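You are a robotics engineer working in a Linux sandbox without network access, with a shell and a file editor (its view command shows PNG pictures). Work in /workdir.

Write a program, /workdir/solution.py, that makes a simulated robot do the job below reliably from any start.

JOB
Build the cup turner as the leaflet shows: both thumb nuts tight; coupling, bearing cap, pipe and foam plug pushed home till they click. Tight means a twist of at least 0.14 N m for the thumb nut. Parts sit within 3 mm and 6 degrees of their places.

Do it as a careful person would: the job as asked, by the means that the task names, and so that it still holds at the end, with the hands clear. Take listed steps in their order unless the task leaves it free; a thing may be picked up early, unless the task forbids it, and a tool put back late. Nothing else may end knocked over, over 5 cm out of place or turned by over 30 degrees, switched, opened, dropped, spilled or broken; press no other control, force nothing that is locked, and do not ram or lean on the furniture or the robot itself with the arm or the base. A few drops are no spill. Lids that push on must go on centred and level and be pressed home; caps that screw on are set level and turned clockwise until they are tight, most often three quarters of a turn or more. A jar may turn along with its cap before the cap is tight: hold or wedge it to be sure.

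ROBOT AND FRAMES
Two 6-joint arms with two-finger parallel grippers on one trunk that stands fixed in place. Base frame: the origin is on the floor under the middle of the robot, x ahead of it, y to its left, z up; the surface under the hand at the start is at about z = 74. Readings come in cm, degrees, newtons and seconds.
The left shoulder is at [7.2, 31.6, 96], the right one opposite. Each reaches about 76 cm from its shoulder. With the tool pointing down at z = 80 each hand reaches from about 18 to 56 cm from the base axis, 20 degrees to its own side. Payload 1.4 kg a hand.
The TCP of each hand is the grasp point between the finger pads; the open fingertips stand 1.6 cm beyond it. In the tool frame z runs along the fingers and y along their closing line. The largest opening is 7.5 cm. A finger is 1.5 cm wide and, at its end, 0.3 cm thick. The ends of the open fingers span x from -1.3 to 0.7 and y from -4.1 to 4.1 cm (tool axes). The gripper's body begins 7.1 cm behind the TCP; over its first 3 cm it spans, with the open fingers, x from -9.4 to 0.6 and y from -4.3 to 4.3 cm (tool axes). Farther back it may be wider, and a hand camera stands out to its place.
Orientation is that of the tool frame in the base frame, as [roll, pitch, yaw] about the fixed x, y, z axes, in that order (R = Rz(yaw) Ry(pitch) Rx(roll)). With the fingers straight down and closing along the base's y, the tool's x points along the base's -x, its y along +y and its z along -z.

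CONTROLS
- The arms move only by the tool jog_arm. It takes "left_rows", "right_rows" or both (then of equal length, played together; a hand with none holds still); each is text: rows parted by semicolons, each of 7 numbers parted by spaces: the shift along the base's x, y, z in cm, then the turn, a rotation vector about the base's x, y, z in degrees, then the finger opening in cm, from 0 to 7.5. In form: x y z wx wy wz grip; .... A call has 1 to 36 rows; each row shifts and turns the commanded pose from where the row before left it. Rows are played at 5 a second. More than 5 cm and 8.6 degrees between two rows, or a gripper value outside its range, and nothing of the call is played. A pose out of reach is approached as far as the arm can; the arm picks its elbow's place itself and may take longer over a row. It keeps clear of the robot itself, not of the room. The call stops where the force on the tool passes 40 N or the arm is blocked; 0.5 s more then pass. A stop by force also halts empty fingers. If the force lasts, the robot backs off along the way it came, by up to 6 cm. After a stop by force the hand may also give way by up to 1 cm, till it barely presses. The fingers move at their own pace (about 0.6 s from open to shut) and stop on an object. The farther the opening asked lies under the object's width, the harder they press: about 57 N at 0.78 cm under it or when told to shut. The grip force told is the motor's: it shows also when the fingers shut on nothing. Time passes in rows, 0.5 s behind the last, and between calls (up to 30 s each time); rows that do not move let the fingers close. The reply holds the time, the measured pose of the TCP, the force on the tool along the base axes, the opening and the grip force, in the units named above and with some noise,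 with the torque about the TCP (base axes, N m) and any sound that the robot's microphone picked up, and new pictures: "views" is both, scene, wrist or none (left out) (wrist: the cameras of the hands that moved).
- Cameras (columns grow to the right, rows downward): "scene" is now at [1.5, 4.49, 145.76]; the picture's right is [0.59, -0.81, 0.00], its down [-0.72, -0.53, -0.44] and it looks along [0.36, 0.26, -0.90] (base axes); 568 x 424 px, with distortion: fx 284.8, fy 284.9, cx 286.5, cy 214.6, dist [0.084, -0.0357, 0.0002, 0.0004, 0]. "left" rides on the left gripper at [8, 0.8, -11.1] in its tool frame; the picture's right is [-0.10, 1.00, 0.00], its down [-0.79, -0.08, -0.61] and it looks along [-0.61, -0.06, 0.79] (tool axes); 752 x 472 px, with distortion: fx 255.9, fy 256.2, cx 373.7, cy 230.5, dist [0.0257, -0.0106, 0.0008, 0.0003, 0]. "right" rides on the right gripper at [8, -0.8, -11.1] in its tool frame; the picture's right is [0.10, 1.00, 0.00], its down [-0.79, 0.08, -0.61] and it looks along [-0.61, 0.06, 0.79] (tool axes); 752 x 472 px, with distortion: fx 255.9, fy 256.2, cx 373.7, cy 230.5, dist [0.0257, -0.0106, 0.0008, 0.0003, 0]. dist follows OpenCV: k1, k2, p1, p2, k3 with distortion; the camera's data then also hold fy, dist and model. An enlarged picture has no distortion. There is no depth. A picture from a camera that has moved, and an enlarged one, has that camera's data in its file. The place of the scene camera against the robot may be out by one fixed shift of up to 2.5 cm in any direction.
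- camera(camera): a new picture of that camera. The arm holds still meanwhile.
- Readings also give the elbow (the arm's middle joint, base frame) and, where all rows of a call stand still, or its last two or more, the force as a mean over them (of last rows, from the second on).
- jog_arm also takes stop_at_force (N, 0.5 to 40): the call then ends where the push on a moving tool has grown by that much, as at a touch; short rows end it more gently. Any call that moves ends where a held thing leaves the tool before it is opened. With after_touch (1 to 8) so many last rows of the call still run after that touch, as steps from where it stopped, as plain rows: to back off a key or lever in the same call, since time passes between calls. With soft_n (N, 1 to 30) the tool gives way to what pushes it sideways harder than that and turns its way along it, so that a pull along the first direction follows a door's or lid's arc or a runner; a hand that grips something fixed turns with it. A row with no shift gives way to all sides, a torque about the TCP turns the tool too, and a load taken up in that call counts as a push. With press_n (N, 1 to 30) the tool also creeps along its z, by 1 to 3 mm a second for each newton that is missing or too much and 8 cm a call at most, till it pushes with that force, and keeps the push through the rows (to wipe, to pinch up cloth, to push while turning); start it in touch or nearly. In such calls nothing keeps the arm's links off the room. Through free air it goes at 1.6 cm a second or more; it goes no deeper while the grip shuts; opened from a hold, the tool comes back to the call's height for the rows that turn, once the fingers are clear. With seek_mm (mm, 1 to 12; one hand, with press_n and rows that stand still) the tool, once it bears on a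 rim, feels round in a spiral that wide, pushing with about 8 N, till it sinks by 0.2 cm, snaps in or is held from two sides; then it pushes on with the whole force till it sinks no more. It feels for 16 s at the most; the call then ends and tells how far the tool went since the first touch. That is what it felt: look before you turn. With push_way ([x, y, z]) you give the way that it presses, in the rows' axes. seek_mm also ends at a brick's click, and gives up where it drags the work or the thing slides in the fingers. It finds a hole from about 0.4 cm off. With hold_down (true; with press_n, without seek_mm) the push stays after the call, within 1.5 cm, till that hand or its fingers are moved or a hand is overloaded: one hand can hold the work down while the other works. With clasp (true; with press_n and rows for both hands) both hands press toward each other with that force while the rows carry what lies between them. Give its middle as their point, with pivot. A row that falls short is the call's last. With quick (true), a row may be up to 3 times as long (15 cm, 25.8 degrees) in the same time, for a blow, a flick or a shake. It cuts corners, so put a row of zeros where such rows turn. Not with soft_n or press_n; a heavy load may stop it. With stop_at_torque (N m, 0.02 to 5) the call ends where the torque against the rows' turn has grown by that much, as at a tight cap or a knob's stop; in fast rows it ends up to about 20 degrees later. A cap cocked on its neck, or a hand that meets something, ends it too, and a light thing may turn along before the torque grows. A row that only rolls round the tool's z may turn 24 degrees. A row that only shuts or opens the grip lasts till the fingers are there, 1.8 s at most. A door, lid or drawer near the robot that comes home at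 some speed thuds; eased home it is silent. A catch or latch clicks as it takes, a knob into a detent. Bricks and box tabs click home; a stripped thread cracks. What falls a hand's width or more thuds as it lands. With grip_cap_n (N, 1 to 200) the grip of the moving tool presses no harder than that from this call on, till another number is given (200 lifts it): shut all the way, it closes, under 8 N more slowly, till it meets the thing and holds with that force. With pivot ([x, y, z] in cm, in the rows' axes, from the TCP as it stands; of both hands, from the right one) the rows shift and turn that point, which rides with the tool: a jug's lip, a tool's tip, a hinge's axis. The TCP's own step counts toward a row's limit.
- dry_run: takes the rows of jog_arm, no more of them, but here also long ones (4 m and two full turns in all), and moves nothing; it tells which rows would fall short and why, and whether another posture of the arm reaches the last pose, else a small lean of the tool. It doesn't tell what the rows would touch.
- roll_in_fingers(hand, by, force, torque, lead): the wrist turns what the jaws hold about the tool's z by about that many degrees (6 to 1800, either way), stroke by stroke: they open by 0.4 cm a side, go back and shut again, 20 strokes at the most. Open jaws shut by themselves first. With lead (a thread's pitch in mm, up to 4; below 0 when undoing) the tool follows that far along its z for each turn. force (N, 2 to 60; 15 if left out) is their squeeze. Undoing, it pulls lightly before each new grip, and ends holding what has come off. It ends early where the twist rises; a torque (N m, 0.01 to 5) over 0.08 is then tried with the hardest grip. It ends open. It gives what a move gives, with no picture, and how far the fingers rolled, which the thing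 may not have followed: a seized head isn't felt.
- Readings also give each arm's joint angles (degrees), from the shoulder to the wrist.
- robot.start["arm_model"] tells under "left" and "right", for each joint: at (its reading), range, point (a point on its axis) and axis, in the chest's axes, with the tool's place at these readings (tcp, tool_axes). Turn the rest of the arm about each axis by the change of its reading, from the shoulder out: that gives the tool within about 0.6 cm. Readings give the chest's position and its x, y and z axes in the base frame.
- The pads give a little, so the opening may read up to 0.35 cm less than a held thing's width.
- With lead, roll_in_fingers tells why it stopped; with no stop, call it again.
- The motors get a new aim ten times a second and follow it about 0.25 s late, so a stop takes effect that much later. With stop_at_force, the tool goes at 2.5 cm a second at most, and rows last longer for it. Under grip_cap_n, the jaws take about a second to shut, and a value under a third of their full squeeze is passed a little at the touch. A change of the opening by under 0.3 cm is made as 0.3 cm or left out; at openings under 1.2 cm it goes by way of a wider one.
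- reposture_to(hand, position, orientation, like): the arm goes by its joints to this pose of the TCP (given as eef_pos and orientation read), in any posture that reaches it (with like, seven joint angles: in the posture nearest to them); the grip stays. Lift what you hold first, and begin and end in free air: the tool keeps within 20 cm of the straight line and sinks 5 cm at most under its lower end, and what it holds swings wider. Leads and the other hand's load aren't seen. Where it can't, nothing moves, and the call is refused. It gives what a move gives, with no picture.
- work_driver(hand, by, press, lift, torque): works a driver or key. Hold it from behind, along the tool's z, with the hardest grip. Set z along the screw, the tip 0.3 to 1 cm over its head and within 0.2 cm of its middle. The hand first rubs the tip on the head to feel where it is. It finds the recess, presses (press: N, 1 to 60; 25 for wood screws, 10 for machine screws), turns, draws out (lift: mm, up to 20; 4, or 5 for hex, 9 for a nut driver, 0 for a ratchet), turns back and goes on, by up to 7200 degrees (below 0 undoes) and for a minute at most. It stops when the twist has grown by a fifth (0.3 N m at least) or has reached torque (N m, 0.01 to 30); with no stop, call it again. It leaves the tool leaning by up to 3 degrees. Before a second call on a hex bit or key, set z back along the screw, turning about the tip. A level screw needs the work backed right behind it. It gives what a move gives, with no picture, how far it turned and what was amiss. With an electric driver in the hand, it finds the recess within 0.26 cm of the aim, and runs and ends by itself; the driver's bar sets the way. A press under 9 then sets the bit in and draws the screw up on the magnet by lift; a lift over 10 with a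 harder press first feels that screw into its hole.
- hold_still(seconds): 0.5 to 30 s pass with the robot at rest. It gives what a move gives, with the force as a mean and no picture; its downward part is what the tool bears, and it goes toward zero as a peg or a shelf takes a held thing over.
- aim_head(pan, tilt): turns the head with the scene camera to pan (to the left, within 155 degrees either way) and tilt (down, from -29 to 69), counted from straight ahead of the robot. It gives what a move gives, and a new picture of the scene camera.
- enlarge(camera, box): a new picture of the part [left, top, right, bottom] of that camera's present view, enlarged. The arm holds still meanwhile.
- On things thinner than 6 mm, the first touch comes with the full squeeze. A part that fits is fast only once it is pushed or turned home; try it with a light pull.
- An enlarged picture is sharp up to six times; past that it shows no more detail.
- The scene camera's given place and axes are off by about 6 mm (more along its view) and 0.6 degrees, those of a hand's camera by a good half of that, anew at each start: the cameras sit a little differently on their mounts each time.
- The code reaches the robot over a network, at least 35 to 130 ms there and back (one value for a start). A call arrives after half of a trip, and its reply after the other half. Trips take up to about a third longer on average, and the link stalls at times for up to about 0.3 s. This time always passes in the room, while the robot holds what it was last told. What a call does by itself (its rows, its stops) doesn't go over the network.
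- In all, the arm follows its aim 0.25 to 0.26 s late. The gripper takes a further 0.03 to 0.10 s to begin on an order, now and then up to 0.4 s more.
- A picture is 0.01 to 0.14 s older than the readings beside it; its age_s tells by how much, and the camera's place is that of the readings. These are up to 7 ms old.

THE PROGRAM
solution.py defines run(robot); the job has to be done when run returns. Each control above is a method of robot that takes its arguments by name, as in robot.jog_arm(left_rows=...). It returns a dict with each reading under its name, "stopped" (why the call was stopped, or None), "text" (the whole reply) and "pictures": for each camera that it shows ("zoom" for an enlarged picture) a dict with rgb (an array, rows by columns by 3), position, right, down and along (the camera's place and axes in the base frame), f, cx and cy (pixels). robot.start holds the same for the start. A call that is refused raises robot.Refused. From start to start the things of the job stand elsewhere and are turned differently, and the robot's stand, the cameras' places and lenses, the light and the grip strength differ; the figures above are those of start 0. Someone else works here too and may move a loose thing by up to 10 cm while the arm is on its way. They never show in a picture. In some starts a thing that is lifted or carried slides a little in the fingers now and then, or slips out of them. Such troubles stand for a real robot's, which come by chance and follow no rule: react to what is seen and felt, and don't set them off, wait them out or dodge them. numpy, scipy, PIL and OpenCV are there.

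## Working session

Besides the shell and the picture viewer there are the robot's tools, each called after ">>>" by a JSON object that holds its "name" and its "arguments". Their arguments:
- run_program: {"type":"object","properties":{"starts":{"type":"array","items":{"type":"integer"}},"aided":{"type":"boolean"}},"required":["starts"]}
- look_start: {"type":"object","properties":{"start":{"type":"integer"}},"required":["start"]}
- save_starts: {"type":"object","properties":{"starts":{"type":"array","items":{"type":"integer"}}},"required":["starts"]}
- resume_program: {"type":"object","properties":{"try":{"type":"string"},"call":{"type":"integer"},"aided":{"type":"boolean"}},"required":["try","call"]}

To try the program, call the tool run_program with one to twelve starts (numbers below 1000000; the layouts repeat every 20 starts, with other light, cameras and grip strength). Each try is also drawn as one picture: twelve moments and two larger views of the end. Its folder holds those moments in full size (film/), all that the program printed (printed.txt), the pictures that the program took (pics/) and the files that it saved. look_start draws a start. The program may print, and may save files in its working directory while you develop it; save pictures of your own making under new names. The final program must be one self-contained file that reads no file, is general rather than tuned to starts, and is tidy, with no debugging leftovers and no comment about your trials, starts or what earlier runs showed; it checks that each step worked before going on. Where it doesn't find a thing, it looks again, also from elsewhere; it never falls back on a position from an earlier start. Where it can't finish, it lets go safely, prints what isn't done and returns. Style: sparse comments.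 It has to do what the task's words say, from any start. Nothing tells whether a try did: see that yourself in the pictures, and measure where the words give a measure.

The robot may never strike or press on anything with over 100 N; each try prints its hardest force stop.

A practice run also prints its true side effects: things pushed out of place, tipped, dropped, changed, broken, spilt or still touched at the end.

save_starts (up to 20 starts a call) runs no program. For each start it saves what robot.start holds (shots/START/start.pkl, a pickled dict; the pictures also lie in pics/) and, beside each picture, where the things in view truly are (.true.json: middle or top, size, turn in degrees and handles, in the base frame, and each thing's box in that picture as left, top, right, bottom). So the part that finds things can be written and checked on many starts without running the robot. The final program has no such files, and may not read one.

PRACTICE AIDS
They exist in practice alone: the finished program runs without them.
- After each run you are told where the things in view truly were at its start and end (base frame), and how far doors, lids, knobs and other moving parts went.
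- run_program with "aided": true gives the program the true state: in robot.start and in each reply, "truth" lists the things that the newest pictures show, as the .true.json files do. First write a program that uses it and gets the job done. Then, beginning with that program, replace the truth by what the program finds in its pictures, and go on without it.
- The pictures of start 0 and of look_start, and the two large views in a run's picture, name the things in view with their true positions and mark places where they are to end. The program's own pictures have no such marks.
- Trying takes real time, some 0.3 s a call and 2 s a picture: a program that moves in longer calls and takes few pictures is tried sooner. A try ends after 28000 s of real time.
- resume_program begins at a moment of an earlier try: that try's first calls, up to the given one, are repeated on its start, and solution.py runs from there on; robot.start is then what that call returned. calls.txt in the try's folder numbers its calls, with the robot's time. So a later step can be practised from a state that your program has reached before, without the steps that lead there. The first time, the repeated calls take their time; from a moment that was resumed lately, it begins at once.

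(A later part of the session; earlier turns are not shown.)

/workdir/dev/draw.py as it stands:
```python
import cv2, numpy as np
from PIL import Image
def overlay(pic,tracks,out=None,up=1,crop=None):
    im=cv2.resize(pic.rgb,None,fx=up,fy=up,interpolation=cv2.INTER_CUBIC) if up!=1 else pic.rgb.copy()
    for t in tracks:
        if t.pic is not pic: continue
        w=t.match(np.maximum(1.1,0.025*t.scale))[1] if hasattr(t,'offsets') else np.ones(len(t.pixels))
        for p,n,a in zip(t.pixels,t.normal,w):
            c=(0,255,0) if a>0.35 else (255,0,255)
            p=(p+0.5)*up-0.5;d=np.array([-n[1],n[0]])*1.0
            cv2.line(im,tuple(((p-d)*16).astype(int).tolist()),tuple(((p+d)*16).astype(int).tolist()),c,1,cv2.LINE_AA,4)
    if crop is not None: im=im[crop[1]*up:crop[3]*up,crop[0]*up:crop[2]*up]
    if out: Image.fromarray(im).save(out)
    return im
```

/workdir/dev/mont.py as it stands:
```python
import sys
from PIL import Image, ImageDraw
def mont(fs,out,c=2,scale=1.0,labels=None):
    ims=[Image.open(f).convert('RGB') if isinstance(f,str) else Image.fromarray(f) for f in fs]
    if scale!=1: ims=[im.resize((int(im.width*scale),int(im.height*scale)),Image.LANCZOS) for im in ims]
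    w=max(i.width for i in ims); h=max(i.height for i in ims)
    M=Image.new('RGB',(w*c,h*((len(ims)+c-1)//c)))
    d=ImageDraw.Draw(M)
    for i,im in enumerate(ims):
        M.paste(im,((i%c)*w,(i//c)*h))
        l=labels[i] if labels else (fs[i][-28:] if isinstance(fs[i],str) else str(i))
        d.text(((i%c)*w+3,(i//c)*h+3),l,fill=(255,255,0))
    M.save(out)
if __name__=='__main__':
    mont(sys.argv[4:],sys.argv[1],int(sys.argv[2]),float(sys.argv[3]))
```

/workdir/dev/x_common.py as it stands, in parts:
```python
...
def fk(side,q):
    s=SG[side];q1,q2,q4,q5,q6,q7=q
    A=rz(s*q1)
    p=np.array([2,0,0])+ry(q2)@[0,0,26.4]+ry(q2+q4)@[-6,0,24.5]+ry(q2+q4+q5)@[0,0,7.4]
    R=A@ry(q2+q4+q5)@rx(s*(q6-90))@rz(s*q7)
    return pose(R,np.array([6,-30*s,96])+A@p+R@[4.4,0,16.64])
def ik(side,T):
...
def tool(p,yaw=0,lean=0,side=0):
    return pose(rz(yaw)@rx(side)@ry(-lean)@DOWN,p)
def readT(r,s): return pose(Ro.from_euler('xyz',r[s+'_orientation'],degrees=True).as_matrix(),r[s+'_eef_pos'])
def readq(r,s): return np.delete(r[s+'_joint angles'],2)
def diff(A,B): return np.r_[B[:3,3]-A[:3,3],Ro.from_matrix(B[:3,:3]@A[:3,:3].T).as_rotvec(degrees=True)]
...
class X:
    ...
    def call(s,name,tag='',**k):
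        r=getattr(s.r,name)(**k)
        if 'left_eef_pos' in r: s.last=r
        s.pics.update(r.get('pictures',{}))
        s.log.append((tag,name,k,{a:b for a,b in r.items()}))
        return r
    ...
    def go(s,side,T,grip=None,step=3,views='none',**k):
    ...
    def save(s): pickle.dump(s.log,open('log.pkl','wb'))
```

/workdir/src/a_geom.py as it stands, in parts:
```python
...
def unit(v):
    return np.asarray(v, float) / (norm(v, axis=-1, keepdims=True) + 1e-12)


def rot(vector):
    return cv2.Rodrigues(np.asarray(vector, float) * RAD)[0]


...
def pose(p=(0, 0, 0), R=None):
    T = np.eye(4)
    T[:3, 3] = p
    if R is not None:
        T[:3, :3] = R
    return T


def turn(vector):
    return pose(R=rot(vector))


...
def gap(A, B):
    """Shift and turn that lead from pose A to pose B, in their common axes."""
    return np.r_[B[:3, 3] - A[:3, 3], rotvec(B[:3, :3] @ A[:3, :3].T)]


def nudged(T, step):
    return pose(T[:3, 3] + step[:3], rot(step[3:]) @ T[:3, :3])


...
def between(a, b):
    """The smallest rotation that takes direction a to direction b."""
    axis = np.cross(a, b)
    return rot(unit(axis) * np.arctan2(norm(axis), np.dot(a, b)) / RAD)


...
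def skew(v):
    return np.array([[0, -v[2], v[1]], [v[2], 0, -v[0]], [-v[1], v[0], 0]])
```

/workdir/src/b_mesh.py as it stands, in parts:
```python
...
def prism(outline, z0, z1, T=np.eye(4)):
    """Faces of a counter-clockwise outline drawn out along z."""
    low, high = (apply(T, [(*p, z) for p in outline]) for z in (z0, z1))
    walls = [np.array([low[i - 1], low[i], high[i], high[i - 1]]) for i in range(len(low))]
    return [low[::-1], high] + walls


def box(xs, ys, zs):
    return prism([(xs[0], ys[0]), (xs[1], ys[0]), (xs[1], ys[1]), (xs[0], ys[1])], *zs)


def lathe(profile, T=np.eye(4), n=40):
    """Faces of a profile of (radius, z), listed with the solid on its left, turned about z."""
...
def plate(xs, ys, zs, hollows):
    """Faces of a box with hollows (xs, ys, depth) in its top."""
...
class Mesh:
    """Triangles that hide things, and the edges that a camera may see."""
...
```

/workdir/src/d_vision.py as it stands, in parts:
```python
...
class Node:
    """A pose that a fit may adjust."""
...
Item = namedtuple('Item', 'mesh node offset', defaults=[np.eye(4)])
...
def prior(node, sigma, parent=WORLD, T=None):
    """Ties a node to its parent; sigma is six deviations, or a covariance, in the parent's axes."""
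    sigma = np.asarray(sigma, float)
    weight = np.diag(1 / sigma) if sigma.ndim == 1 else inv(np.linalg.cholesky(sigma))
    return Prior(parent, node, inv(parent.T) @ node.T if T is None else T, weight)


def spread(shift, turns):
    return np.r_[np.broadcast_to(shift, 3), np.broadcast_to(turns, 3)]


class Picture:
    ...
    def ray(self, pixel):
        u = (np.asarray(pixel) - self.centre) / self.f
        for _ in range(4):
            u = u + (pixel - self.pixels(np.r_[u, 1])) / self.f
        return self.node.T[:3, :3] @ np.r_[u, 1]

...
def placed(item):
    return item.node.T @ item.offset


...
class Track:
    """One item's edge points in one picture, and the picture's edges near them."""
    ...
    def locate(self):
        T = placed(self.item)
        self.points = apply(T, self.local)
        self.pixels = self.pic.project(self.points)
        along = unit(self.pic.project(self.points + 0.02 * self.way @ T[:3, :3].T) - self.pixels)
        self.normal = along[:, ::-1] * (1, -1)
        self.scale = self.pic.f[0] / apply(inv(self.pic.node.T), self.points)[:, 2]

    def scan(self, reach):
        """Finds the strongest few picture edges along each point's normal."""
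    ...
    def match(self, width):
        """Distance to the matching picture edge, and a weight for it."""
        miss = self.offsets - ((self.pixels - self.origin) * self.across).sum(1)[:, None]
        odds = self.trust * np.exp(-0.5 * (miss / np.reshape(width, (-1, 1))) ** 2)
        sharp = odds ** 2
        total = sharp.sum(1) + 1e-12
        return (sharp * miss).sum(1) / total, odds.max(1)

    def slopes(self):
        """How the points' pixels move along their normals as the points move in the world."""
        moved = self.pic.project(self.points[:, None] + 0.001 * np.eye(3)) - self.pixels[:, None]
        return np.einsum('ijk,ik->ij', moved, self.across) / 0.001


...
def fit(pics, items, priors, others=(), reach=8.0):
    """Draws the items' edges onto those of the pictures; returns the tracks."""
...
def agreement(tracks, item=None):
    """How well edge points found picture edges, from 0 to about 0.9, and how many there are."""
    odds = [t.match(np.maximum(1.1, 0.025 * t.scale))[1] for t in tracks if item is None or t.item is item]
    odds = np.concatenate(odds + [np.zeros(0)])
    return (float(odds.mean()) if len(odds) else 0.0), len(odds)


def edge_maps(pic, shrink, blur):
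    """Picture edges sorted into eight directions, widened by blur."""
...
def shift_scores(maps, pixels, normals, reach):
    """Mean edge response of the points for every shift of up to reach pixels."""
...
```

>>> {"name": "run_program", "arguments": {"starts": [0]}}

```text
start 0: the program crashed; ended at 219 s after 153 calls; force stops 0; side effects: none; picture: runs/005_start0/film.png
truly, at the start (base frame, cm): turner base middle [32.5, 30.0, 75.0], turned -90.0 degrees; motor upright middle [37.2, 70.3, 81.0], turned -89.0 degrees; pipe upright middle [37.4, 63.3, 80.0], turned -89.0 degrees; drip tray middle [19.7, 11.2, 76.7], turned 67.0 degrees; geared motor middle [37.6, 55.2, 79.0], turned 97.0 degrees; clamp bar middle [45.1, 72.1, 76.4], turned -4.0 degrees; bearing bush middle [31.6, -8.9, 77.6], turned -95.0 degrees; thumb nut middle [31.1, 59.6, 76.4], turned 131.0 degrees; thumb nut middle [29.8, 47.2, 74.6], turned 6.0 degrees; shaft coupling middle [31.8, -1.8, 77.1], turned 89.0 degrees; bearing cap middle [19.9, 66.8, 76.4], turned 180.0 degrees; banded pipe middle [39.8, -0.5, 76.8], turned -95.0 degrees; green foam plug middle [31.9, 6.4, 78.6], turned -91.0 degrees; motor parts board middle [31.4, 62.2, 75.4], turned -89.0 degrees; pipe parts board middle [30.3, -0.3, 75.0], turned -91.0 degrees; purple t-shirt middle [35.1, -39.0, 76.8], its own corners (two of the hem, then the upper outer ends) [[33.3, -45.3, 74.2], [42.0, -42.4, 74.2], [44.7, -39.4, 74.1], [26.9, -43.4, 74.1]], the middle of its top edge [37.2, -29.0, 74.2], 20% lying open
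truly, at the end (base frame, cm): turner base middle [32.5, 30.0, 75.0], turned -90.0 degrees; motor upright middle [37.2, 70.3, 81.0], turned -89.0 degrees; pipe upright middle [37.4, 63.3, 80.0], turned -89.0 degrees; drip tray middle [19.7, 11.2, 76.7], turned 67.0 degrees; geared motor middle [37.6, 55.2, 79.0], turned 97.0 degrees; clamp bar middle [45.1, 72.1, 76.4], turned -4.0 degrees; bearing bush middle [31.6, -8.9, 77.6], turned -95.0 degrees; thumb nut middle [31.1, 59.6, 76.4], turned 131.0 degrees; thumb nut middle [29.8, 47.2, 74.6], turned 6.0 degrees; shaft coupling middle [31.8, -1.8, 77.1], turned 89.0 degrees; bearing cap middle [19.9, 66.8, 76.4], turned 180.0 degrees; banded pipe middle [39.8, -0.5, 76.8], turned -95.0 degrees; green foam plug middle [31.9, 6.4, 78.6], turned -91.0 degrees; purple t-shirt middle [35.1, -39.0, 76.8], its own corners (two of the hem, then the upper outer ends) [[33.3, -45.3, 74.2], [42.0, -42.4, 74.2], [44.7, -39.4, 74.1], [26.9, -43.4, 74.1]], the middle of its top edge [37.2, -29.0, 74.2], 20% lying open; pipe parts board middle [30.3, -0.3, 75.0], turned -91.0 degrees; motor parts board middle [31.4, 62.2, 75.4], turned -89.0 degrees
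right err [-0.08  0.1   0.11  0.1   0.9  -0.08] q [  0.2 -17.  117.9  70.1  90.    0.3] F [3.4, 0.4, 1.4] None
left err [-0.08  0.03 -0.14 -0.3   1.   -0.05] q [ -0.2  -3.  125.5  48.5  89.7  -0.2] F [4.4, 1.1, 0.4] None
Traceback (most recent call last):
  File "solution.py", line 109, in run
    send([q+amp*s for s in seq],'dither%d'%(i%2))
    ~~~~^^^^^^^^^^^^^^^^^^^^^^^^^^^^^^^^^^^^^^^^^
  File "solution.py", line 94, in send
    r=x.call('jog_arm',(tag,np.array(qs[-1])),views=views,left_rows=';'.join(rows))
  File "solution.py", line 52, in call
    r=getattr(s.r,name)(**k)
Refused: row 2 steps farther than a row can; nothing moved
```

```bash
cd /workdir; cat > /tmp/t.py <<'E'
import sys,glob;sys.path.insert(0,'dev')
from x_common import *
L=pickle.load(open(sorted(glob.glob('runs/*'))[-1]+'/log.pkl','rb'))
def jac(side,q):
    T=fk(side,q);J=np.array([diff(T,fk(side,q+1e-3*e))/1e-3 for e in np.eye(6)]).T
    J[:3]*=0.01*57.3
    return J
for tag,name,k,r in L:
    if not isinstance(tag,tuple): continue
    q=ik('left',readT(r,'left'));
    F=np.r_[r.get('left_mean force',r['left_ft_force']),r['left_moment']]
    tau=jac('left',q).T@F
    if tag[0].startswith('stair'):
        j=int(tag[0][-1]);print(f'{tag[0]} {tag[1][j]:.2f} {q[j]:.2f} {tau[j]:.2f}',end=' | ')
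        if j!=globals().get('pj'): print()
        pj=j
    else: print('\n',tag[0],q-tag[1],tau,end='')
E
python3 /tmp/t.py | sed 's/stair//g'
```

```text
Traceback (most recent call last):
  File "/tmp/t.py", line 3, in <module>
    L=pickle.load(open(sorted(glob.glob('runs/*'))[-1]+'/log.pkl','rb'))
                  ~~~~^^^^^^^^^^^^^^^^^^^^^^^^^^^^^^^^^^^^^^^^^^^^^^^^^
FileNotFoundError: [Errno 2] No such file or directory: 'runs/005_start0/log.pkl'
```

```bash
cd /workdir; cat > dev/e3.py <<'E'
def run(robot):
    x=X(robot)
    try: main(x)
    finally: x.save()
def main(x):
    x.go('right',tool([25,-30,98],0,10))
    x.go('left',tool([32,25,86],0,10))
    side='left'
    q0=readq(x.last,side);Tc=fk(side,q0)
    def send(qs,tag,views='none'):
        nonlocal Tc
        rows=[]
        for q in qs:
            T=fk(side,q);rows.append(' '.join(f'{v:.4f}' for v in [*diff(Tc,T),7.5]));Tc=T
        r=x.call('jog_arm',(tag,np.array(qs[-1])),views=views,left_rows=';'.join(rows))
        return r
    for j in range(6):
        e=np.eye(6)[j];st=0.4 if j<3 else 0.8
        for k in [1,2,3,4,3,2,1,0,-1,-2,-1,0]:
            send([q0+e*k*st]*2,'stair%d'%j,'wrist' if k in (4,2,0,-2) else 'none')
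    r=x.call('hold_still',('hold',q0),seconds=5)
    rng=np.random.default_rng(0)
    for i in range(12):
        q=q0+rng.uniform(-3,3,6)
        qa=ik(side,Tc)
        send([qa+(q-qa)/3,qa+(q-qa)*2/3,q],'plain','wrist')
        amp=np.array([1,1,-1,2,2,2])*0.9
        if i%2: seq=[1,1,-.8,-.8,.65,.65,-.5,-.5,.4,.4,-.3,-.3,.2,.2,-.1,-.1,0,0]
        else: seq=[1,-.9,.8,-.7,.6,-.5,.4,-.3,.2,-.1,0,0]
        send([q+amp*s for s in seq],'dither%d'%(i%2),'wrist')
E
cat dev/x_common.py dev/e3.py > solution.py
```

```text
(no output)
```

>>> {"name": "run_program", "arguments": {"starts": [0,5]}}

```text
start 0: the program ran to its end; ended at 138 s after 99 calls; force stops 0; side effects: none; picture: runs/006_start0/film.png
truly, at the start (base frame, cm): turner base middle [32.5, 30.0, 75.0], turned -90.0 degrees; motor upright middle [37.2, 70.3, 81.0], turned -89.0 degrees; pipe upright middle [37.4, 63.3, 80.0], turned -89.0 degrees; drip tray middle [19.7, 11.2, 76.7], turned 67.0 degrees; geared motor middle [37.6, 55.2, 79.0], turned 97.0 degrees; clamp bar middle [45.1, 72.1, 76.4], turned -4.0 degrees; bearing bush middle [31.6, -8.9, 77.6], turned -95.0 degrees; thumb nut middle [31.1, 59.6, 76.4], turned 131.0 degrees; thumb nut middle [29.8, 47.2, 74.6], turned 6.0 degrees; shaft coupling middle [31.8, -1.8, 77.1], turned 89.0 degrees; bearing cap middle [19.9, 66.8, 76.4], turned 180.0 degrees; banded pipe middle [39.8, -0.5, 76.8], turned -95.0 degrees; green foam plug middle [31.9, 6.4, 78.6], turned -91.0 degrees; motor parts board middle [31.4, 62.2, 75.4], turned -89.0 degrees; pipe parts board middle [30.3, -0.3, 75.0], turned -91.0 degrees; purple t-shirt middle [35.1, -39.0, 76.8], its own corners (two of the hem, then the upper outer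 ends) [[33.3, -45.3, 74.2], [42.0, -42.4, 74.2], [44.7, -39.4, 74.1], [26.9, -43.4, 74.1]], the middle of its top edge [37.2, -29.0, 74.2], 20% lying open
truly, at the end (base frame, cm): turner base middle [32.5, 30.0, 75.0], turned -90.0 degrees; pipe upright middle [37.4, 63.3, 80.0], turned -89.0 degrees; drip tray middle [19.7, 11.2, 76.7], turned 67.0 degrees; geared motor middle [37.6, 55.2, 79.0], turned 97.0 degrees; clamp bar middle [45.1, 72.1, 76.4], turned -4.0 degrees; bearing bush middle [31.6, -8.9, 77.6], turned -95.0 degrees; thumb nut middle [31.1, 59.6, 76.4], turned 131.0 degrees; thumb nut middle [29.8, 47.2, 74.6], turned 6.0 degrees; shaft coupling middle [31.8, -1.8, 77.1], turned 89.0 degrees; banded pipe middle [39.8, -0.5, 76.8], turned -95.0 degrees; green foam plug middle [31.9, 6.4, 78.6], turned -91.0 degrees; purple t-shirt middle [35.1, -39.0, 76.8], its own corners (two of the hem, then the upper outer ends) [[33.3, -45.3, 74.2], [42.0, -42.4, 74.2], [44.7, -39.4, 74.1], [26.9, -43.4, 74.1]], the middle of its top edge [37.2, -29.0, 74.2], 20% lying open; pipe parts board middle [30.3, -0.3, 75.0], turned -91.0 degrees; cup turner leaflet middle [64.1, 27.6, 87.3], turned -89.0 degrees; motor parts board middle [31.4, 62.2, 75.4], turned -89.0 degrees
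right err [-0.08  0.09  0.15  0.2   0.9  -0.17] q [  0.1 -17.1 117.8  70.1  89.9   0.3] F [2.7, 0.4, 1.4] None
left err [-0.17  0.01 -0.01 -0.49  1.1   0.02] q [  9.9   5.7 126.2  39.3  91.    9.9] F [4.2, 0.7, -0.2] None

start 5: the program ran to its end; ended at 139 s after 99 calls; force stops 0; side effects: none; picture: runs/006_start5/film.png
truly, at the start (base frame, cm): turner base middle [32.5, 20.0, 75.0], turned -90.0 degrees; motor upright middle [39.1, 60.1, 81.0], turned -87.0 degrees; pipe upright middle [39.5, 53.1, 80.0], turned -87.0 degrees; drip tray middle [21.3, 0.6, 76.7], turned 70.0 degrees; geared motor middle [39.9, 45.0, 79.0], turned 96.0 degrees; clamp bar middle [26.1, 59.9, 76.4], turned -87.0 degrees; bearing bush middle [31.7, -18.2, 77.6], turned -102.0 degrees; thumb nut middle [21.1, 50.0, 76.4], turned 18.0 degrees; thumb nut middle [31.8, 37.0, 74.6], turned -29.0 degrees; shaft coupling middle [31.9, -11.2, 77.1], turned 88.0 degrees; bearing cap middle [28.9, 48.2, 76.4], turned 13.0 degrees; banded pipe middle [40.0, -9.9, 76.8], turned -102.0 degrees; green foam plug middle [32.2, -3.0, 78.6], turned -92.0 degrees; pipe parts board middle [30.5, -9.6, 75.0], turned -92.0 degrees; motor parts board middle [33.5, 51.8, 75.4], turned -87.0 degrees; purple t-shirt middle [35.1, -49.0, 76.8], its own corners (two of the hem, then the upper outer ends) [[33.3, -55.3, 74.2], [42.0, -52.4, 74.2], [44.7, -49.4, 74.1], [26.9, -53.4, 74.1]], the middle of its top edge [37.2, -39.0, 74.2], 20% lying open
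truly, at the end (base frame, cm): turner base middle [32.5, 20.0, 75.0], turned -90.0 degrees; motor upright middle [39.1, 60.1, 81.0], turned -87.0 degrees; pipe upright middle [39.5, 53.1, 80.0], turned -87.0 degrees; drip tray middle [21.3, 0.6, 76.7], turned 70.0 degrees; geared motor middle [39.9, 45.0, 79.0], turned 96.0 degrees; bearing bush middle [31.7, -18.2, 77.6], turned -102.0 degrees; thumb nut middle [31.8, 37.0, 74.6], turned -29.0 degrees; shaft coupling middle [31.9, -11.2, 77.1], turned 88.0 degrees; bearing cap middle [28.9, 48.2, 76.4], turned 13.0 degrees; banded pipe middle [40.0, -9.9, 76.8], turned -102.0 degrees; green foam plug middle [32.2, -3.0, 78.6], turned -92.0 degrees; motor parts board middle [33.5, 51.8, 75.4], turned -87.0 degrees; cup turner leaflet middle [63.4, 26.2, 87.3], turned -98.0 degrees; purple t-shirt middle [35.1, -49.0, 76.8], its own corners (two of the hem, then the upper outer ends) [[33.3, -55.3, 74.2], [42.0, -52.4, 74.2], [44.7, -49.4, 74.1], [26.9, -53.4, 74.1]], the middle of its top edge [37.2, -39.0, 74.2], 20% lying open; pipe parts board middle [30.5, -9.6, 75.0], turned -92.0 degrees
right err [-0.13  0.1   0.15  0.3   0.6  -0.15] q [  0.  -17.5 118.1  70.   89.7   0.2] F [2.1, 1.6, 1.4] None
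left err [ 0.05 -0.08  0.41 -0.3  -0.1  -0.45] q [ 10.3   4.8 126.1  39.2  91.4   9.7] F [0.1, 0.5, 0.6] None
```

```bash
cd /workdir; ls runs; python3 /tmp/t.py | sed 's/stair//g'
```

```text
002_start0
003_start0
004_start1
005_start0
006_start0
006_start5
0 10.70 10.57 -0.08 | 
0 11.10 10.92 -0.11 | 0 11.50 11.35 -0.09 | 0 11.90 11.83 -0.31 | 0 11.50 11.72 -0.25 | 0 11.10 11.26 -0.02 | 0 10.70 10.96 -0.11 | 0 10.30 10.52 0.02 | 0 9.90 10.03 0.27 | 0 9.50 9.79 -0.10 | 0 9.90 9.90 0.38 | 0 10.30 10.12 -0.43 | 1 5.20 5.00 -0.32 | 
1 5.60 5.22 -0.21 | 1 6.00 5.61 -0.03 | 1 6.40 6.03 -0.11 | 1 6.00 6.02 0.18 | 1 5.60 6.05 -0.08 | 1 5.20 6.05 0.14 | 1 4.80 5.78 0.31 | 1 4.40 5.51 0.05 | 1 4.00 4.72 -0.21 | 1 4.40 4.74 -0.16 | 1 4.80 4.83 -0.03 | 2 126.50 126.63 -0.07 | 
2 126.90 126.93 -0.45 | 2 127.30 127.51 -0.70 | 2 127.70 127.84 -0.33 | 2 127.30 127.82 0.36 | 2 126.90 127.85 0.44 | 2 126.50 127.29 0.16 | 2 126.10 127.06 0.29 | 2 125.70 126.94 0.62 | 2 125.30 126.41 0.53 | 2 125.70 126.43 0.07 | 2 126.10 126.46 -0.05 | 3 40.00 38.54 -0.16 | 
3 40.80 39.24 0.19 | 3 41.60 39.89 -0.09 | 3 42.40 40.62 -0.37 | 3 41.60 40.57 -0.04 | 3 40.80 40.57 -0.05 | 3 40.00 39.89 0.20 | 3 39.20 39.23 0.14 | 3 38.40 38.21 -0.03 | 3 37.60 37.54 0.21 | 3 38.40 37.55 -0.10 | 3 39.20 37.73 0.01 | 4 92.20 92.00 -0.17 | 
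4 93.00 92.78 0.02 | 4 93.80 93.49 0.06 | 4 94.60 94.50 -0.12 | 4 93.80 94.40 0.14 | 4 93.00 93.88 0.14 | 4 92.20 93.18 0.05 | 4 91.40 92.36 0.22 | 4 90.60 91.54 0.16 | 4 89.80 90.62 0.20 | 4 90.60 90.94 0.00 | 4 91.40 91.24 -0.02 | 5 10.50 10.77 0.03 | 
5 11.30 11.42 -0.04 | 5 12.10 12.07 -0.06 | 5 12.90 12.79 -0.01 | 5 12.10 12.66 0.00 | 5 11.30 12.20 0.07 | 5 10.50 11.31 0.06 | 5 9.70 10.61 0.05 | 5 8.90 9.50 0.04 | 5 8.10 8.96 -0.02 | 5 8.90 9.23 -0.01 | 5 9.70 9.86 0.02 | 
 hold [ 0.01  0.21  0.61 -1.04 -0.03  0.15] [ 0.01  0.05  0.19  0.11 -0.03 -0.04]
 plain [-0.    0.69  1.6  -0.24 -0.17  0.11] [-0.22  0.22  0.55  0.34  0.1  -0.04]
 dither0 [ 0.07  0.69  0.85 -0.99  0.53  0.56] [-0.04  0.13 -0.12 -0.16 -0.01  0.03]
 plain [ 0.15 -0.25  0.32 -1.77  0.61  0.82] [ 0.11 -0.18 -0.05  0.1  -0.03  0.05]
 dither1 [ 0.07  0.64  0.61 -0.8   0.27  0.37] [-0.2   0.1   0.15  0.05  0.12 -0.  ]
 plain [-0.23  1.23 -0.2  -0.13  0.05  0.03] [-0.08  0.11  0.01 -0.06  0.05 -0.1 ]
 dither0 [-0.09  0.43  0.7  -0.9   0.25  0.33] [-0.14  0.24  0.68  0.44  0.06 -0.05]
 plain [ 0.14  0.05  0.9  -0.56  0.86 -0.02] [ 0.13  0.48  1.    0.53 -0.05 -0.02]
 dither1 [-0.01  0.65  0.45 -1.11  0.37  0.49] [-0.07 -0.07 -0.47 -0.36  0.04  0.  ]
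 plain [-0.06  0.83 -0.13 -1.71  0.44  0.38] [-0.1  -0.5  -0.68 -0.23  0.09 -0.02]
 dither0 [ 0.06  0.76  0.32 -0.9   0.31  0.42] [-0.04  0.08  0.13  0.04  0.02  0.03]
 plain [-0.25  0.76  1.07 -0.38  0.61  0.78] [ 0.1   0.12  0.27  0.16 -0.03  0.05]
 dither1 [ 0.11  0.6   0.64 -0.74  0.44  0.61] [ 0.03 -0.21 -0.22  0.02  0.02 -0.02]
 plain [ 0.16  0.03  0.06 -0.53  0.19  0.49] [ 0.06 -0.33 -0.23  0.11 -0.04  0.01]
 dither0 [-0.04  0.71  0.41 -1.12  0.43  0.5 ] [-0.02 -0.22 -0.43 -0.23  0.03 -0.02]
 plain [ 0.04  1.04  1.31 -1.57  1.05  0.45] [-0.12  0.23  0.21 -0.08  0.13 -0.07]
 dither1 [-0.14  0.63  0.66 -0.96  0.23  0.46] [ 0.24 -0.1   0.03  0.13 -0.15  0.04]
 plain [-0.08  0.11  0.16 -0.47 -0.45  0.71] [ 0.08  0.03  0.04  0.01 -0.1   0.07]
 dither0 [-0.06  0.52  0.55 -0.97  0.36  0.34] [-0.14  0.22  0.7   0.41  0.09 -0.02]
 plain [-0.17  1.17  1.32 -2.14  1.05  0.41] [-0.06  0.48  0.79  0.26  0.09 -0.07]
 dither1 [ 0.04  0.58  0.72 -0.98  0.13  0.33] [-0.19 -0.12 -0.22 -0.11  0.11 -0.02]
 plain [-0.06  0.3   1.15 -0.41  0.22  0.07] [ 0.09  0.26  0.7   0.43 -0.07 -0.03]
 dither0 [-0.15  0.43  0.75 -1.05  0.37  0.34] [-0.06 -0.03  0.2   0.2   0.05  0.  ]
 plain [ 0.32 -0.24  0.15 -0.35 -0.31 -0.07] [ 0.1   0.03 -0.12 -0.1  -0.07  0.01]
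 dither1 [-0.15  0.53  0.6  -1.02  0.33  0.18] [ 0.06  0.26  0.43  0.13 -0.01 -0.  ]
```

```bash
cd /workdir; cat > dev/dims0.py <<'E'
D=dict(bt=2.1,s1=-11.0,s1w=.95,s1l=2.6,s2=0.5,s2w=.65,s2l=2.6,sd=1.7,r0=2.9,r1=14.1,rw=2.9,rd=.3,
 uh=10.0,uc=.5,ur=2.55,uz=8.6,um=.3,us=4.0,usr=.25,ut=2.5,utc=.2,
 ph=9.0,pc=.5,pr=1.5,pz=7.8,pm=.3,ps=3.0,psr=.3,
 mr=2.5,mf=2.7,ml=2.3,mft=.2,msr=.35,mo=.8,me=.5,met=.1,
 bh=.33,ch=.35,nr=1.05,nh=.8,nc=.1,nd=.28,
 cr=1.3,cc=.12,ci=1.15,cs=.5,br=1.5,bf=1.75,bft=.25,bi=1.3,
 fr=2.85,fc=.3,fe=2.2,fl=1.0,fi=1.25,pir=1.05,pii=.8,b0=4.0,b1=7.0,tw=.3,tf=.3)
UPRIGHT=np.array([[0,0,1,0],[1,0,0,0],[0,1,0,0],[0,0,0,1.]])
def arc(r,z,n=12):
    return [(r*np.cos(a),z-r*np.sin(a)) for a in np.linspace(0,np.pi,n+1)]
def upright(t,h,c,r,z,m,s,sr,top,ten,tc):
    half=[(ten-tc,-1.5),(ten,-1.5+tc),(ten,0),(5,0),(5,h-c),(5-c,h),(r+m,h),(r,h-m)]
    out=half+arc(r,z)+[(-y,v) for y,v in half[::-1]]
    return Mesh(prism(out,-t/2,t/2,UPRIGHT),*[lathe([(0,h-.3),(sr,h-.3),(sr,top-.08),(sr-.08,top),(0,top)],pose((0,y,0)),16) for y in(-s,s)])
def build(name,D):
    g=type('g',(),D)
    if name=='base':
        return Mesh(plate((-15,15),(-6,6),(0,g.bt),[((g.s1-g.s1w,g.s1+g.s1w),(-g.s1l,g.s1l),g.sd),((g.s2-g.s2w,g.s2+g.s2w),(-g.s2l,g.s2l),g.sd),((g.r0,g.r1),(-g.rw,g.rw),g.rd)]))
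    if name=='board': return Mesh(box((-12,12),(-14,14),(0,1.8)))
    if name=='mup': return upright(1.8,g.uh,g.uc,g.ur,g.uz,g.um,g.us,g.usr,12,g.ut,g.utc)
    if name=='pup': return upright(1.2,g.ph,g.pc,g.pr,g.pz,g.pm,g.ps,g.psr,10,g.ut,g.utc)
    if name=='motor':
        f=g.ml-1.2
        return Mesh(lathe([(0,-1.2),(g.mf,-1.2),(g.mf,-1.2+g.mft),(g.mr,-1.2+g.mft),(g.mr,f),(0,f)],UPRIGHT),
          lathe([(0,f-.2),(g.msr,f-.2),(g.msr,2.7),(g.msr-.1,2.8),(0,2.8)],pose((0,0,-g.mo))@UPRIGHT,20),
          box((f-g.met,f),(2.42,3.3),(-g.me,g.me)),box((f-g.met,f),(-3.3,-2.42),(-g.me,g.me)))
    if name=='bar': return Mesh(box((-.9,.9),(-5,5),(-.6,.6)),rings=[(np.array([0,y,s*.6]),s*Z,g.bh) for y in(-g.us,g.us) for s in(-1,1)])
    if name=='cap': return Mesh(box((-.6,.6),(-4,4),(-.7,.7)),rings=[(np.array([0,y,s*.7]),s*Z,g.ch) for y in(-g.ps,g.ps) for s in(-1,1)])
    if name=='nut': return Mesh(lathe([(0,.65-g.nh),(g.nr,.65-g.nh),(g.nr,.65-g.nc),(g.nr-g.nc,.65),(0,.65)]),rings=[(.65*Z,Z,g.nd)])
    if name=='coupling': return Mesh(lathe([(0,-1.5),(g.cs-.1,-1.5),(g.cs-.1,-1.6),(g.cs,-1.8),(g.cr-g.cc,-1.8),(g.cr,-1.8+g.cc),(g.cr,1.8),(g.ci,1.8),(1.07,1.6),(1.07,0),(0,0)],UPRIGHT))
    if name=='bush': return Mesh(lathe([(1.1,-.6),(g.bi,-.9),(g.bf,-.9),(g.bf,g.bft-.9),(g.br,g.bft-.9),(g.br,.9-g.bft),(g.bf,.9-g.bft),(g.bf,.9),(g.bi,.9),(1.1,.6),(1.1,-.6)],UPRIGHT))
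    if name=='foam': return Mesh(lathe([(0,1),(1.05,1),(1.05,-2.5),(g.fi,-2.8),(g.fr-g.fc,-2.8),(g.fr,g.fc-2.8),(g.fr,2.8-g.fl),(g.fe,2.8),(0,2.8)],UPRIGHT))
    if name=='pipe': return Mesh(lathe([(g.pii,-10),(g.pir-.1,-10),(g.pir,-9.9),(g.pir,9.9),(g.pir-.1,10),(g.pii,10),(g.pii,-10)],UPRIGHT,28))
    if name=='tray': return Mesh(plate((-5.5,5.5),(-2.8,2.8),(-.9,.9),[((g.tw-5.5,5.5-g.tw),(g.tw-2.8,2.8-g.tw),1.8-g.tf)]))
E
cat > dev/vb.py <<'E'
import sys,glob,pickle,time,json
sys.path.insert(0,'/workdir/dev')
for f in ['src/a_geom.py','src/b_mesh.py','src/d_vision.py','dev/dims0.py']: exec(compile(open('/workdir/'+f).read(),f,'exec'))
from draw import overlay
from mont import mont
np.set_printoptions(precision=2,suppress=True,linewidth=170)
def yawed(p,yaw): return pose(p,rot(yaw*Z))
def snap_to(pic,items,reach=14,shrink=1):
    maps=edge_maps(pic,shrink,1)
    best=None;T0=pic.node.T
    for roll in (-4,-2,0,2,4):
        pic.node.T=T0@turn(roll*Z)
        tr=[Track(pic,i,items,8) for i in items]
        S=shift_scores(maps,np.concatenate([t.pixels for t in tr])/shrink,np.concatenate([t.normal for t in tr]),reach)
        j=np.unravel_index(S.argmax(),S.shape)
        if best is None or S[j]>best[0]: best=(S[j],roll,(np.array(j[::-1])-reach)*shrink,np.concatenate([t.pixels for t in tr]).mean(0))
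    pic.node.T=T0@turn(best[1]*Z)
    a,b=unit(pic.ray(best[3])),unit(pic.ray(best[3]+best[2]))
    pic.node.T[:3,:3]=between(b,a)@pic.node.T[:3,:3]
    return best
E
cat > /tmp/t.py <<'E'
exec(open('dev/vb.py').read())
L=pickle.load(open('runs/003_start0/log.pkl','rb'))
P={t:list(r['pictures'].values())[0] for t,n,k,r in L if r.get('pictures') and t}
ims=[]
t0=time.time()
base=Item(build('base',D),Node(yawed((32.5,30,74),-90)))
b1=Item(build('board',D),Node(yawed((31.4,62.2,74),-89)));b2=Item(build('board',D),Node(yawed((30.3,-.3,74),-91)))
print(time.time()-t0)
for tag in ['l0','l0z','l1','l1z']:
    pic=Picture(P[tag]);t0=time.time()
    print(snap_to(pic,[base],30,1 if len(tag)==2 else 2),pic.grain,time.time()-t0)
    tr=fit([pic],[base],[prior(pic.node,spread(1,4))],[b1,b2],10)
    print(tag,gap(pic.told,pic.node.T),agreement(tr),time.time()-t0)
    ims.append(overlay(pic,tr+[Track(pic,b,[base]) for b in(b1,b2)]))
mont(ims,'/tmp/m1.png',2)
E
python3 /tmp/t.py
```

```text
0.1461038589477539
(np.float32(0.34576672), 4, array([-4, -3]), array([343.09,  85.62])) 1.4601258039474487 0.23270249366760254
l0 [ 0.39  0.34  0.26  3.07 -0.1  -3.33] (0.5945121287741731, 313) 0.26104021072387695
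(np.float32(0.3787283), 4, array([-8, -6]), array([315.49, 168.29])) 1.2628121972084045 0.06071805953979492
l0z [ 0.33  0.34  0.22  3.02 -0.26 -3.28] (0.6073378092230333, 631) 0.1000370979309082
(np.float32(0.27529597), 4, array([-4, -6]), array([357.18, 131.57])) 1.513051599264145 0.20745253562927246
l1 [ 0.37  0.2   0.18  2.62 -0.55 -3.69] (0.6143646912413767, 465) 0.2411174774169922
(np.float32(0.32124394), 4, array([ 26, -24]), array([275.41, 286.03])) 1.1717697158455849 0.058001041412353516
l1z [ 0.75 -0.68  0.42  2.37  0.41 -3.91] (0.6007280894913302, 465) 0.08878684043884277
```

View /tmp/m1.png

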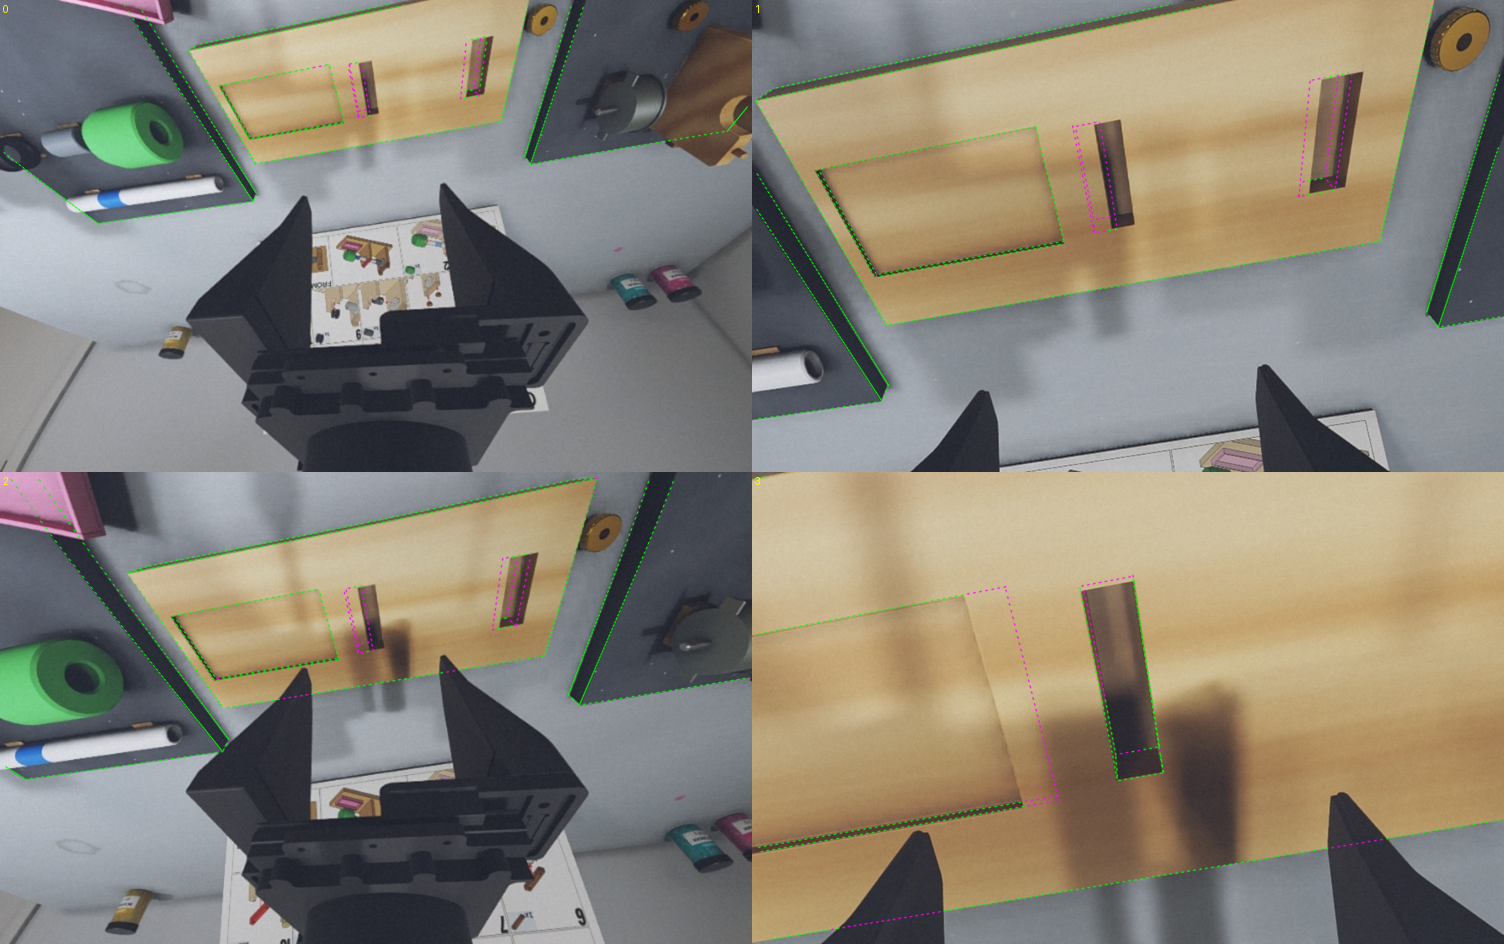

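```bash
cd /workdir; cat >> dev/vb.py <<'E'
def bundle(pics,named,priors,keys,others=(),reaches=(8,5,3,3),per=None,sig=0.3):
    """named: list of (name,node,offset)"""
    for reach in reaches:
        meshes={n:build(n,D) for n in {n for n,_,_ in named}}
        dm={}
        for k in keys:
            for n in meshes:
                if k in USES[n]:
                    m=build(n,{**D,k:D[k]+1e-3})
                    if m.p.shape!=meshes[n].p.shape: print('topology',n,k);continue
                    dm[n,k]=((m.p-meshes[n].p)/1e-3,(m.q-meshes[n].q)/1e-3)
        items=[Item(meshes[n],node,off) for n,node,off in named]
        tracks=[]
        for p in pics:
            for (n,_,_),it in zip(named,items):
                if per and not per(p,it): continue
                t=Track(p,it,[i for i in items if not per or per(p,i)]+list(others)+getattr(p,'occ',[]))
                if len(t.edge)>2: t.name=n;t.scan(reach*1.3);tracks.append(t)
        nodes=list(dict.fromkeys(p.node for p in priors));N=6*len(nodes)
        index={n:np.arange(6*i,6*i+6) for i,n in enumerate(nodes)}
        for width in (.6,.5,.4,.3,.3):
            width=max(width*reach,.9)
            H=np.zeros((N+len(keys),)*2);g=np.zeros(N+len(keys));H[N:,N:]=np.eye(len(keys))/sig**2
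            def add(blocks,miss):
                blocks=[(index[n] if isinstance(n,Node) else n,J) for n,J in blocks if not isinstance(n,Node) or n in index]
                for i,Ji in blocks:
                    g[i]+=Ji.T@miss
                    for j,Jj in blocks: H[np.ix_(i,j)]+=Ji.T@Jj
            for p in priors:
                back=np.kron(np.eye(2),p.parent.T[:3,:3].T);lever=np.eye(6);lever[:3,3:]=-skew(p.node.T[:3,3]-p.parent.T[:3,3])*RAD
                add([(p.node,p.weight@back),(p.parent,-p.weight@back@lever)],p.weight@gap(inv(p.parent.T)@p.node.T,p.T))
            for t in tracks:
                miss,weight=t.match(np.maximum(width,0.02*t.scale))
                w=np.sqrt(weight)/(np.hypot(.3+.25*width,.008*t.scale)*2);s=t.slopes()*w[:,None]
                B=[(n,sg*np.c_[s,np.cross(t.points-n.T[:3,3],s)*RAD]) for n,sg in((t.item.node,1),(t.pic.node,-1))]
                R=placed(t.item)[:3,:3];t.d={}
                for i,k in enumerate(keys):
                    if (t.name,k) in dm:
                        a,b=dm[t.name,k];t.d[i]=a[t.edge]*(1-t.part[:,None])+b[t.edge]*t.part[:,None]
                if t.d: B.append((N+np.array(list(t.d)),np.array([((d@R.T)*s).sum(1) for d in t.d.values()]).T))
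                add(B,miss*w)
            cov=inv(H);st=cov@g
            for n,i in index.items(): n.T=nudged(n.T,st[i])
            for i,k in enumerate(keys): D[k]+=st[N+i]
            for t in tracks:
                for i,d in t.d.items(): t.local=t.local+d*st[N+i]
                t.locate()
    print(' '.join(f'{k}={D[k]:.3f}({np.sqrt(cov[N+i,N+i]):.3f})' for i,k in enumerate(keys)))
    return tracks
class U(dict):
    def __missing__(s,n):
        used=set()
        src=open('/workdir/dev/dims0.py').read().split("if name=='%s'"%n)[1].split("if name==")[0]
        import re
        s[n]=set(re.findall(r'g\.(\w+)',src));return s[n]
USES=U()
def loadpics(run):
    L=pickle.load(open(glob.glob(f'/workdir/runs/{run}*/log.pkl')[0],'rb'))
    return {t:dict(list(r['pictures'].values())[0],reply=r) for t,n,k,r in L if r.get('pictures') and t and isinstance(t,str)}
E
cat > /tmp/t.py <<'E'
exec(open('dev/vb.py').read())
P=loadpics('003')
D.update(s1=-11.5,s2=-.5)
bn=Node(yawed((32.5,30,74),-90));base=Item(build('base',D),bn)
pics=[];pri=[]
for grp in [['l0','l0z'],['l1','l1z','l1y','l1f'],['l2'],['s1'],['s2'],['s3']]:
    pic=Picture(P[grp[0]]);snap_to(pic,[base],30);fit([pic],[base],[prior(pic.node,spread(1,4))],[],8)
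    pri.append(prior(pic.node,spread(2,4)));pics+=[pic]+[Picture(P[t],pic.node) for t in grp[1:]]
tr=bundle(pics,[('base',bn,np.eye(4))],pri,'bt s1 s1w s1l s2 s2w s2l sd r0 r1 rw rd'.split())
for p in pics:
    n=Node(p.node.T);T=n.T;q=Picture(dict(P['l0']));q.__dict__.update(p.__dict__);q.node=n
    t=fit([q],[tr[0].item],[prior(n,spread([.001]*3,3))],[],4);print(gap(p.told,T),'|',T[:3,:3].T@gap(T,n.T)[3:]*RAD*p.f[0],agreement(t))
mont([overlay(p,tr) for p in pics[1:6:2]+pics[4:5]],'/tmp/m1.png',2)
E
python3 /tmp/t.py
```

```text
bt=1.798(0.032) s1=-11.498(0.007) s1w=0.953(0.004) s1l=2.533(0.005) s2=-0.509(0.009) s2w=0.651(0.003) s2l=2.537(0.000) sd=1.952(0.011) r0=2.889(0.011) r1=14.089(0.012) rw=2.918(0.003) rd=0.404(0.010)
[ 0.2   0.33 -0.15  3.02 -0.53 -3.3 ] | [0.1  0.18 0.15] (0.771571469840454, 321)
[ 0.2   0.33 -0.16  3.05 -0.54 -3.27] | [-0.03 -0.01 -0.02] (0.8146119260093392, 642)
[ 0.44  0.24 -0.14  2.56 -0.36 -3.7 ] | [-0.25  0.05  0.04] (0.7385877366896608, 477)
[ 0.47  0.23 -0.1   2.56 -0.39 -3.72] | [-0.47  0.09  0.54] (0.7024576792839975, 440)
[ 0.47  0.24 -0.1   2.56 -0.4  -3.7 ] | [0.33 0.05 0.24] (0.7948021855518074, 319)
[ 0.47  0.24 -0.1   2.56 -0.4  -3.7 ] | [ 0.43 -0.03  0.62] (0.7018625687022362, 380)
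[ 0.69 -0.96  0.35  2.41 -0.71 -3.84] | [ 0.05 -0.   -0.02] (0.6815655024467596, 276)
[ 0.25 -0.86 -0.63  0.14  0.07 -0.12] | [ 0.03 -0.02 -0.01] (0.6830539069468893, 304)
[ 0.53 -0.28 -0.16 -0.31  0.4  -0.28] | [ 0.06 -0.07 -0.07] (0.6113948627601177, 305)
[ 0.16 -0.86 -0.7   0.13 -0.02 -0.11] | [ 0.02 -0.01 -0.01] (0.6479607974432788, 305)
```

```bash
cd /workdir; sed -i 's/(-g.s2l,g.s2l)/(-g.s1l,g.s1l)/; s/s1=-11.0/s1=-11.5/; s/s2=0.5/s2=-.5/; s/s1l=2.6/s1l=2.55/' dev/dims0.py
cat > /tmp/t.py <<'E'
exec(open('dev/vb.py').read())
P=loadpics('004')
I=np.eye(4)
N=dict(board=Node(yawed((29.4,42.6,74),-95)),mup=Node(yawed((36.1,50.1,75.8),-95)),pup=Node(yawed((35.5,43.1,75.8),-95)),motor=Node(yawed((34.8,35.8,79),-92)),bar=Node(yawed((24.3,54.6,76.4),-114)),cap=Node(yawed((20.8,45.5,76.4),82)@turn(90*Y)),nut=Node(yawed((19.4,37.3,76.45),0)),base=Node(yawed((35.1,9.2,74),97)))
items={n:Item(build(n,D),N[n]) for n in N}
pics=[];pri=[];tags=[]
for g in 'abcdefghi':
    pic=Picture(P[g]);snap_to(pic,list(items.values()),25);t=fit([pic],list(items.values()),[prior(pic.node,spread(.6,4))],[],8)
    print(g,gap(pic.told,pic.node.T),agreement(t))
    pri.append(prior(pic.node,spread(2,4)));z=[t for t in P if t.startswith(g+'_')];pics+=[pic]+[Picture(P[t],pic.node) for t in z];tags+=[g]+z
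pickle.dump((pics,pri,tags,N),open('/tmp/st.pkl','wb'))
its=list(items.values())
mont([overlay(p,[Track(p,i,its) for i in its]) for p,t in zip(pics,tags) if t in('a_up','c_up','d_mot','f_up','b_up','d_up')],'/tmp/m1.png',2)
E
python3 /tmp/t.py
```

```text
a [-0.01 -0.16  0.38  2.07  1.59  0.01] (0.6089079766411002, 784)
b [ 0.23 -0.22  0.34  0.08  2.72 -0.38] (0.46626314694322507, 736)
c [-0.24 -0.44 -0.37  2.02  0.56  0.02] (0.5436595894816468, 762)
d [-0.23 -0.35 -0.49  2.17 -0.34 -0.31] (0.5340075833708698, 656)
e [-0.31 -0.43 -0.54  2.27 -0.48 -0.41] (0.6011555107400236, 531)
f [ 0.09 -0.4   0.02  0.92  2.01 -0.3 ] (0.567372807999267, 446)
g [ 0.05 -0.27  0.25  1.91  1.58 -0.02] (0.5899057766107456, 775)
h [-0.24 -0.32 -0.22  1.1   1.36  0.93] (0.4032738397987005, 956)
i [-0.23 -0.31  0.16  1.57  1.74  0.8 ] (0.6595268534442165, 706)
```

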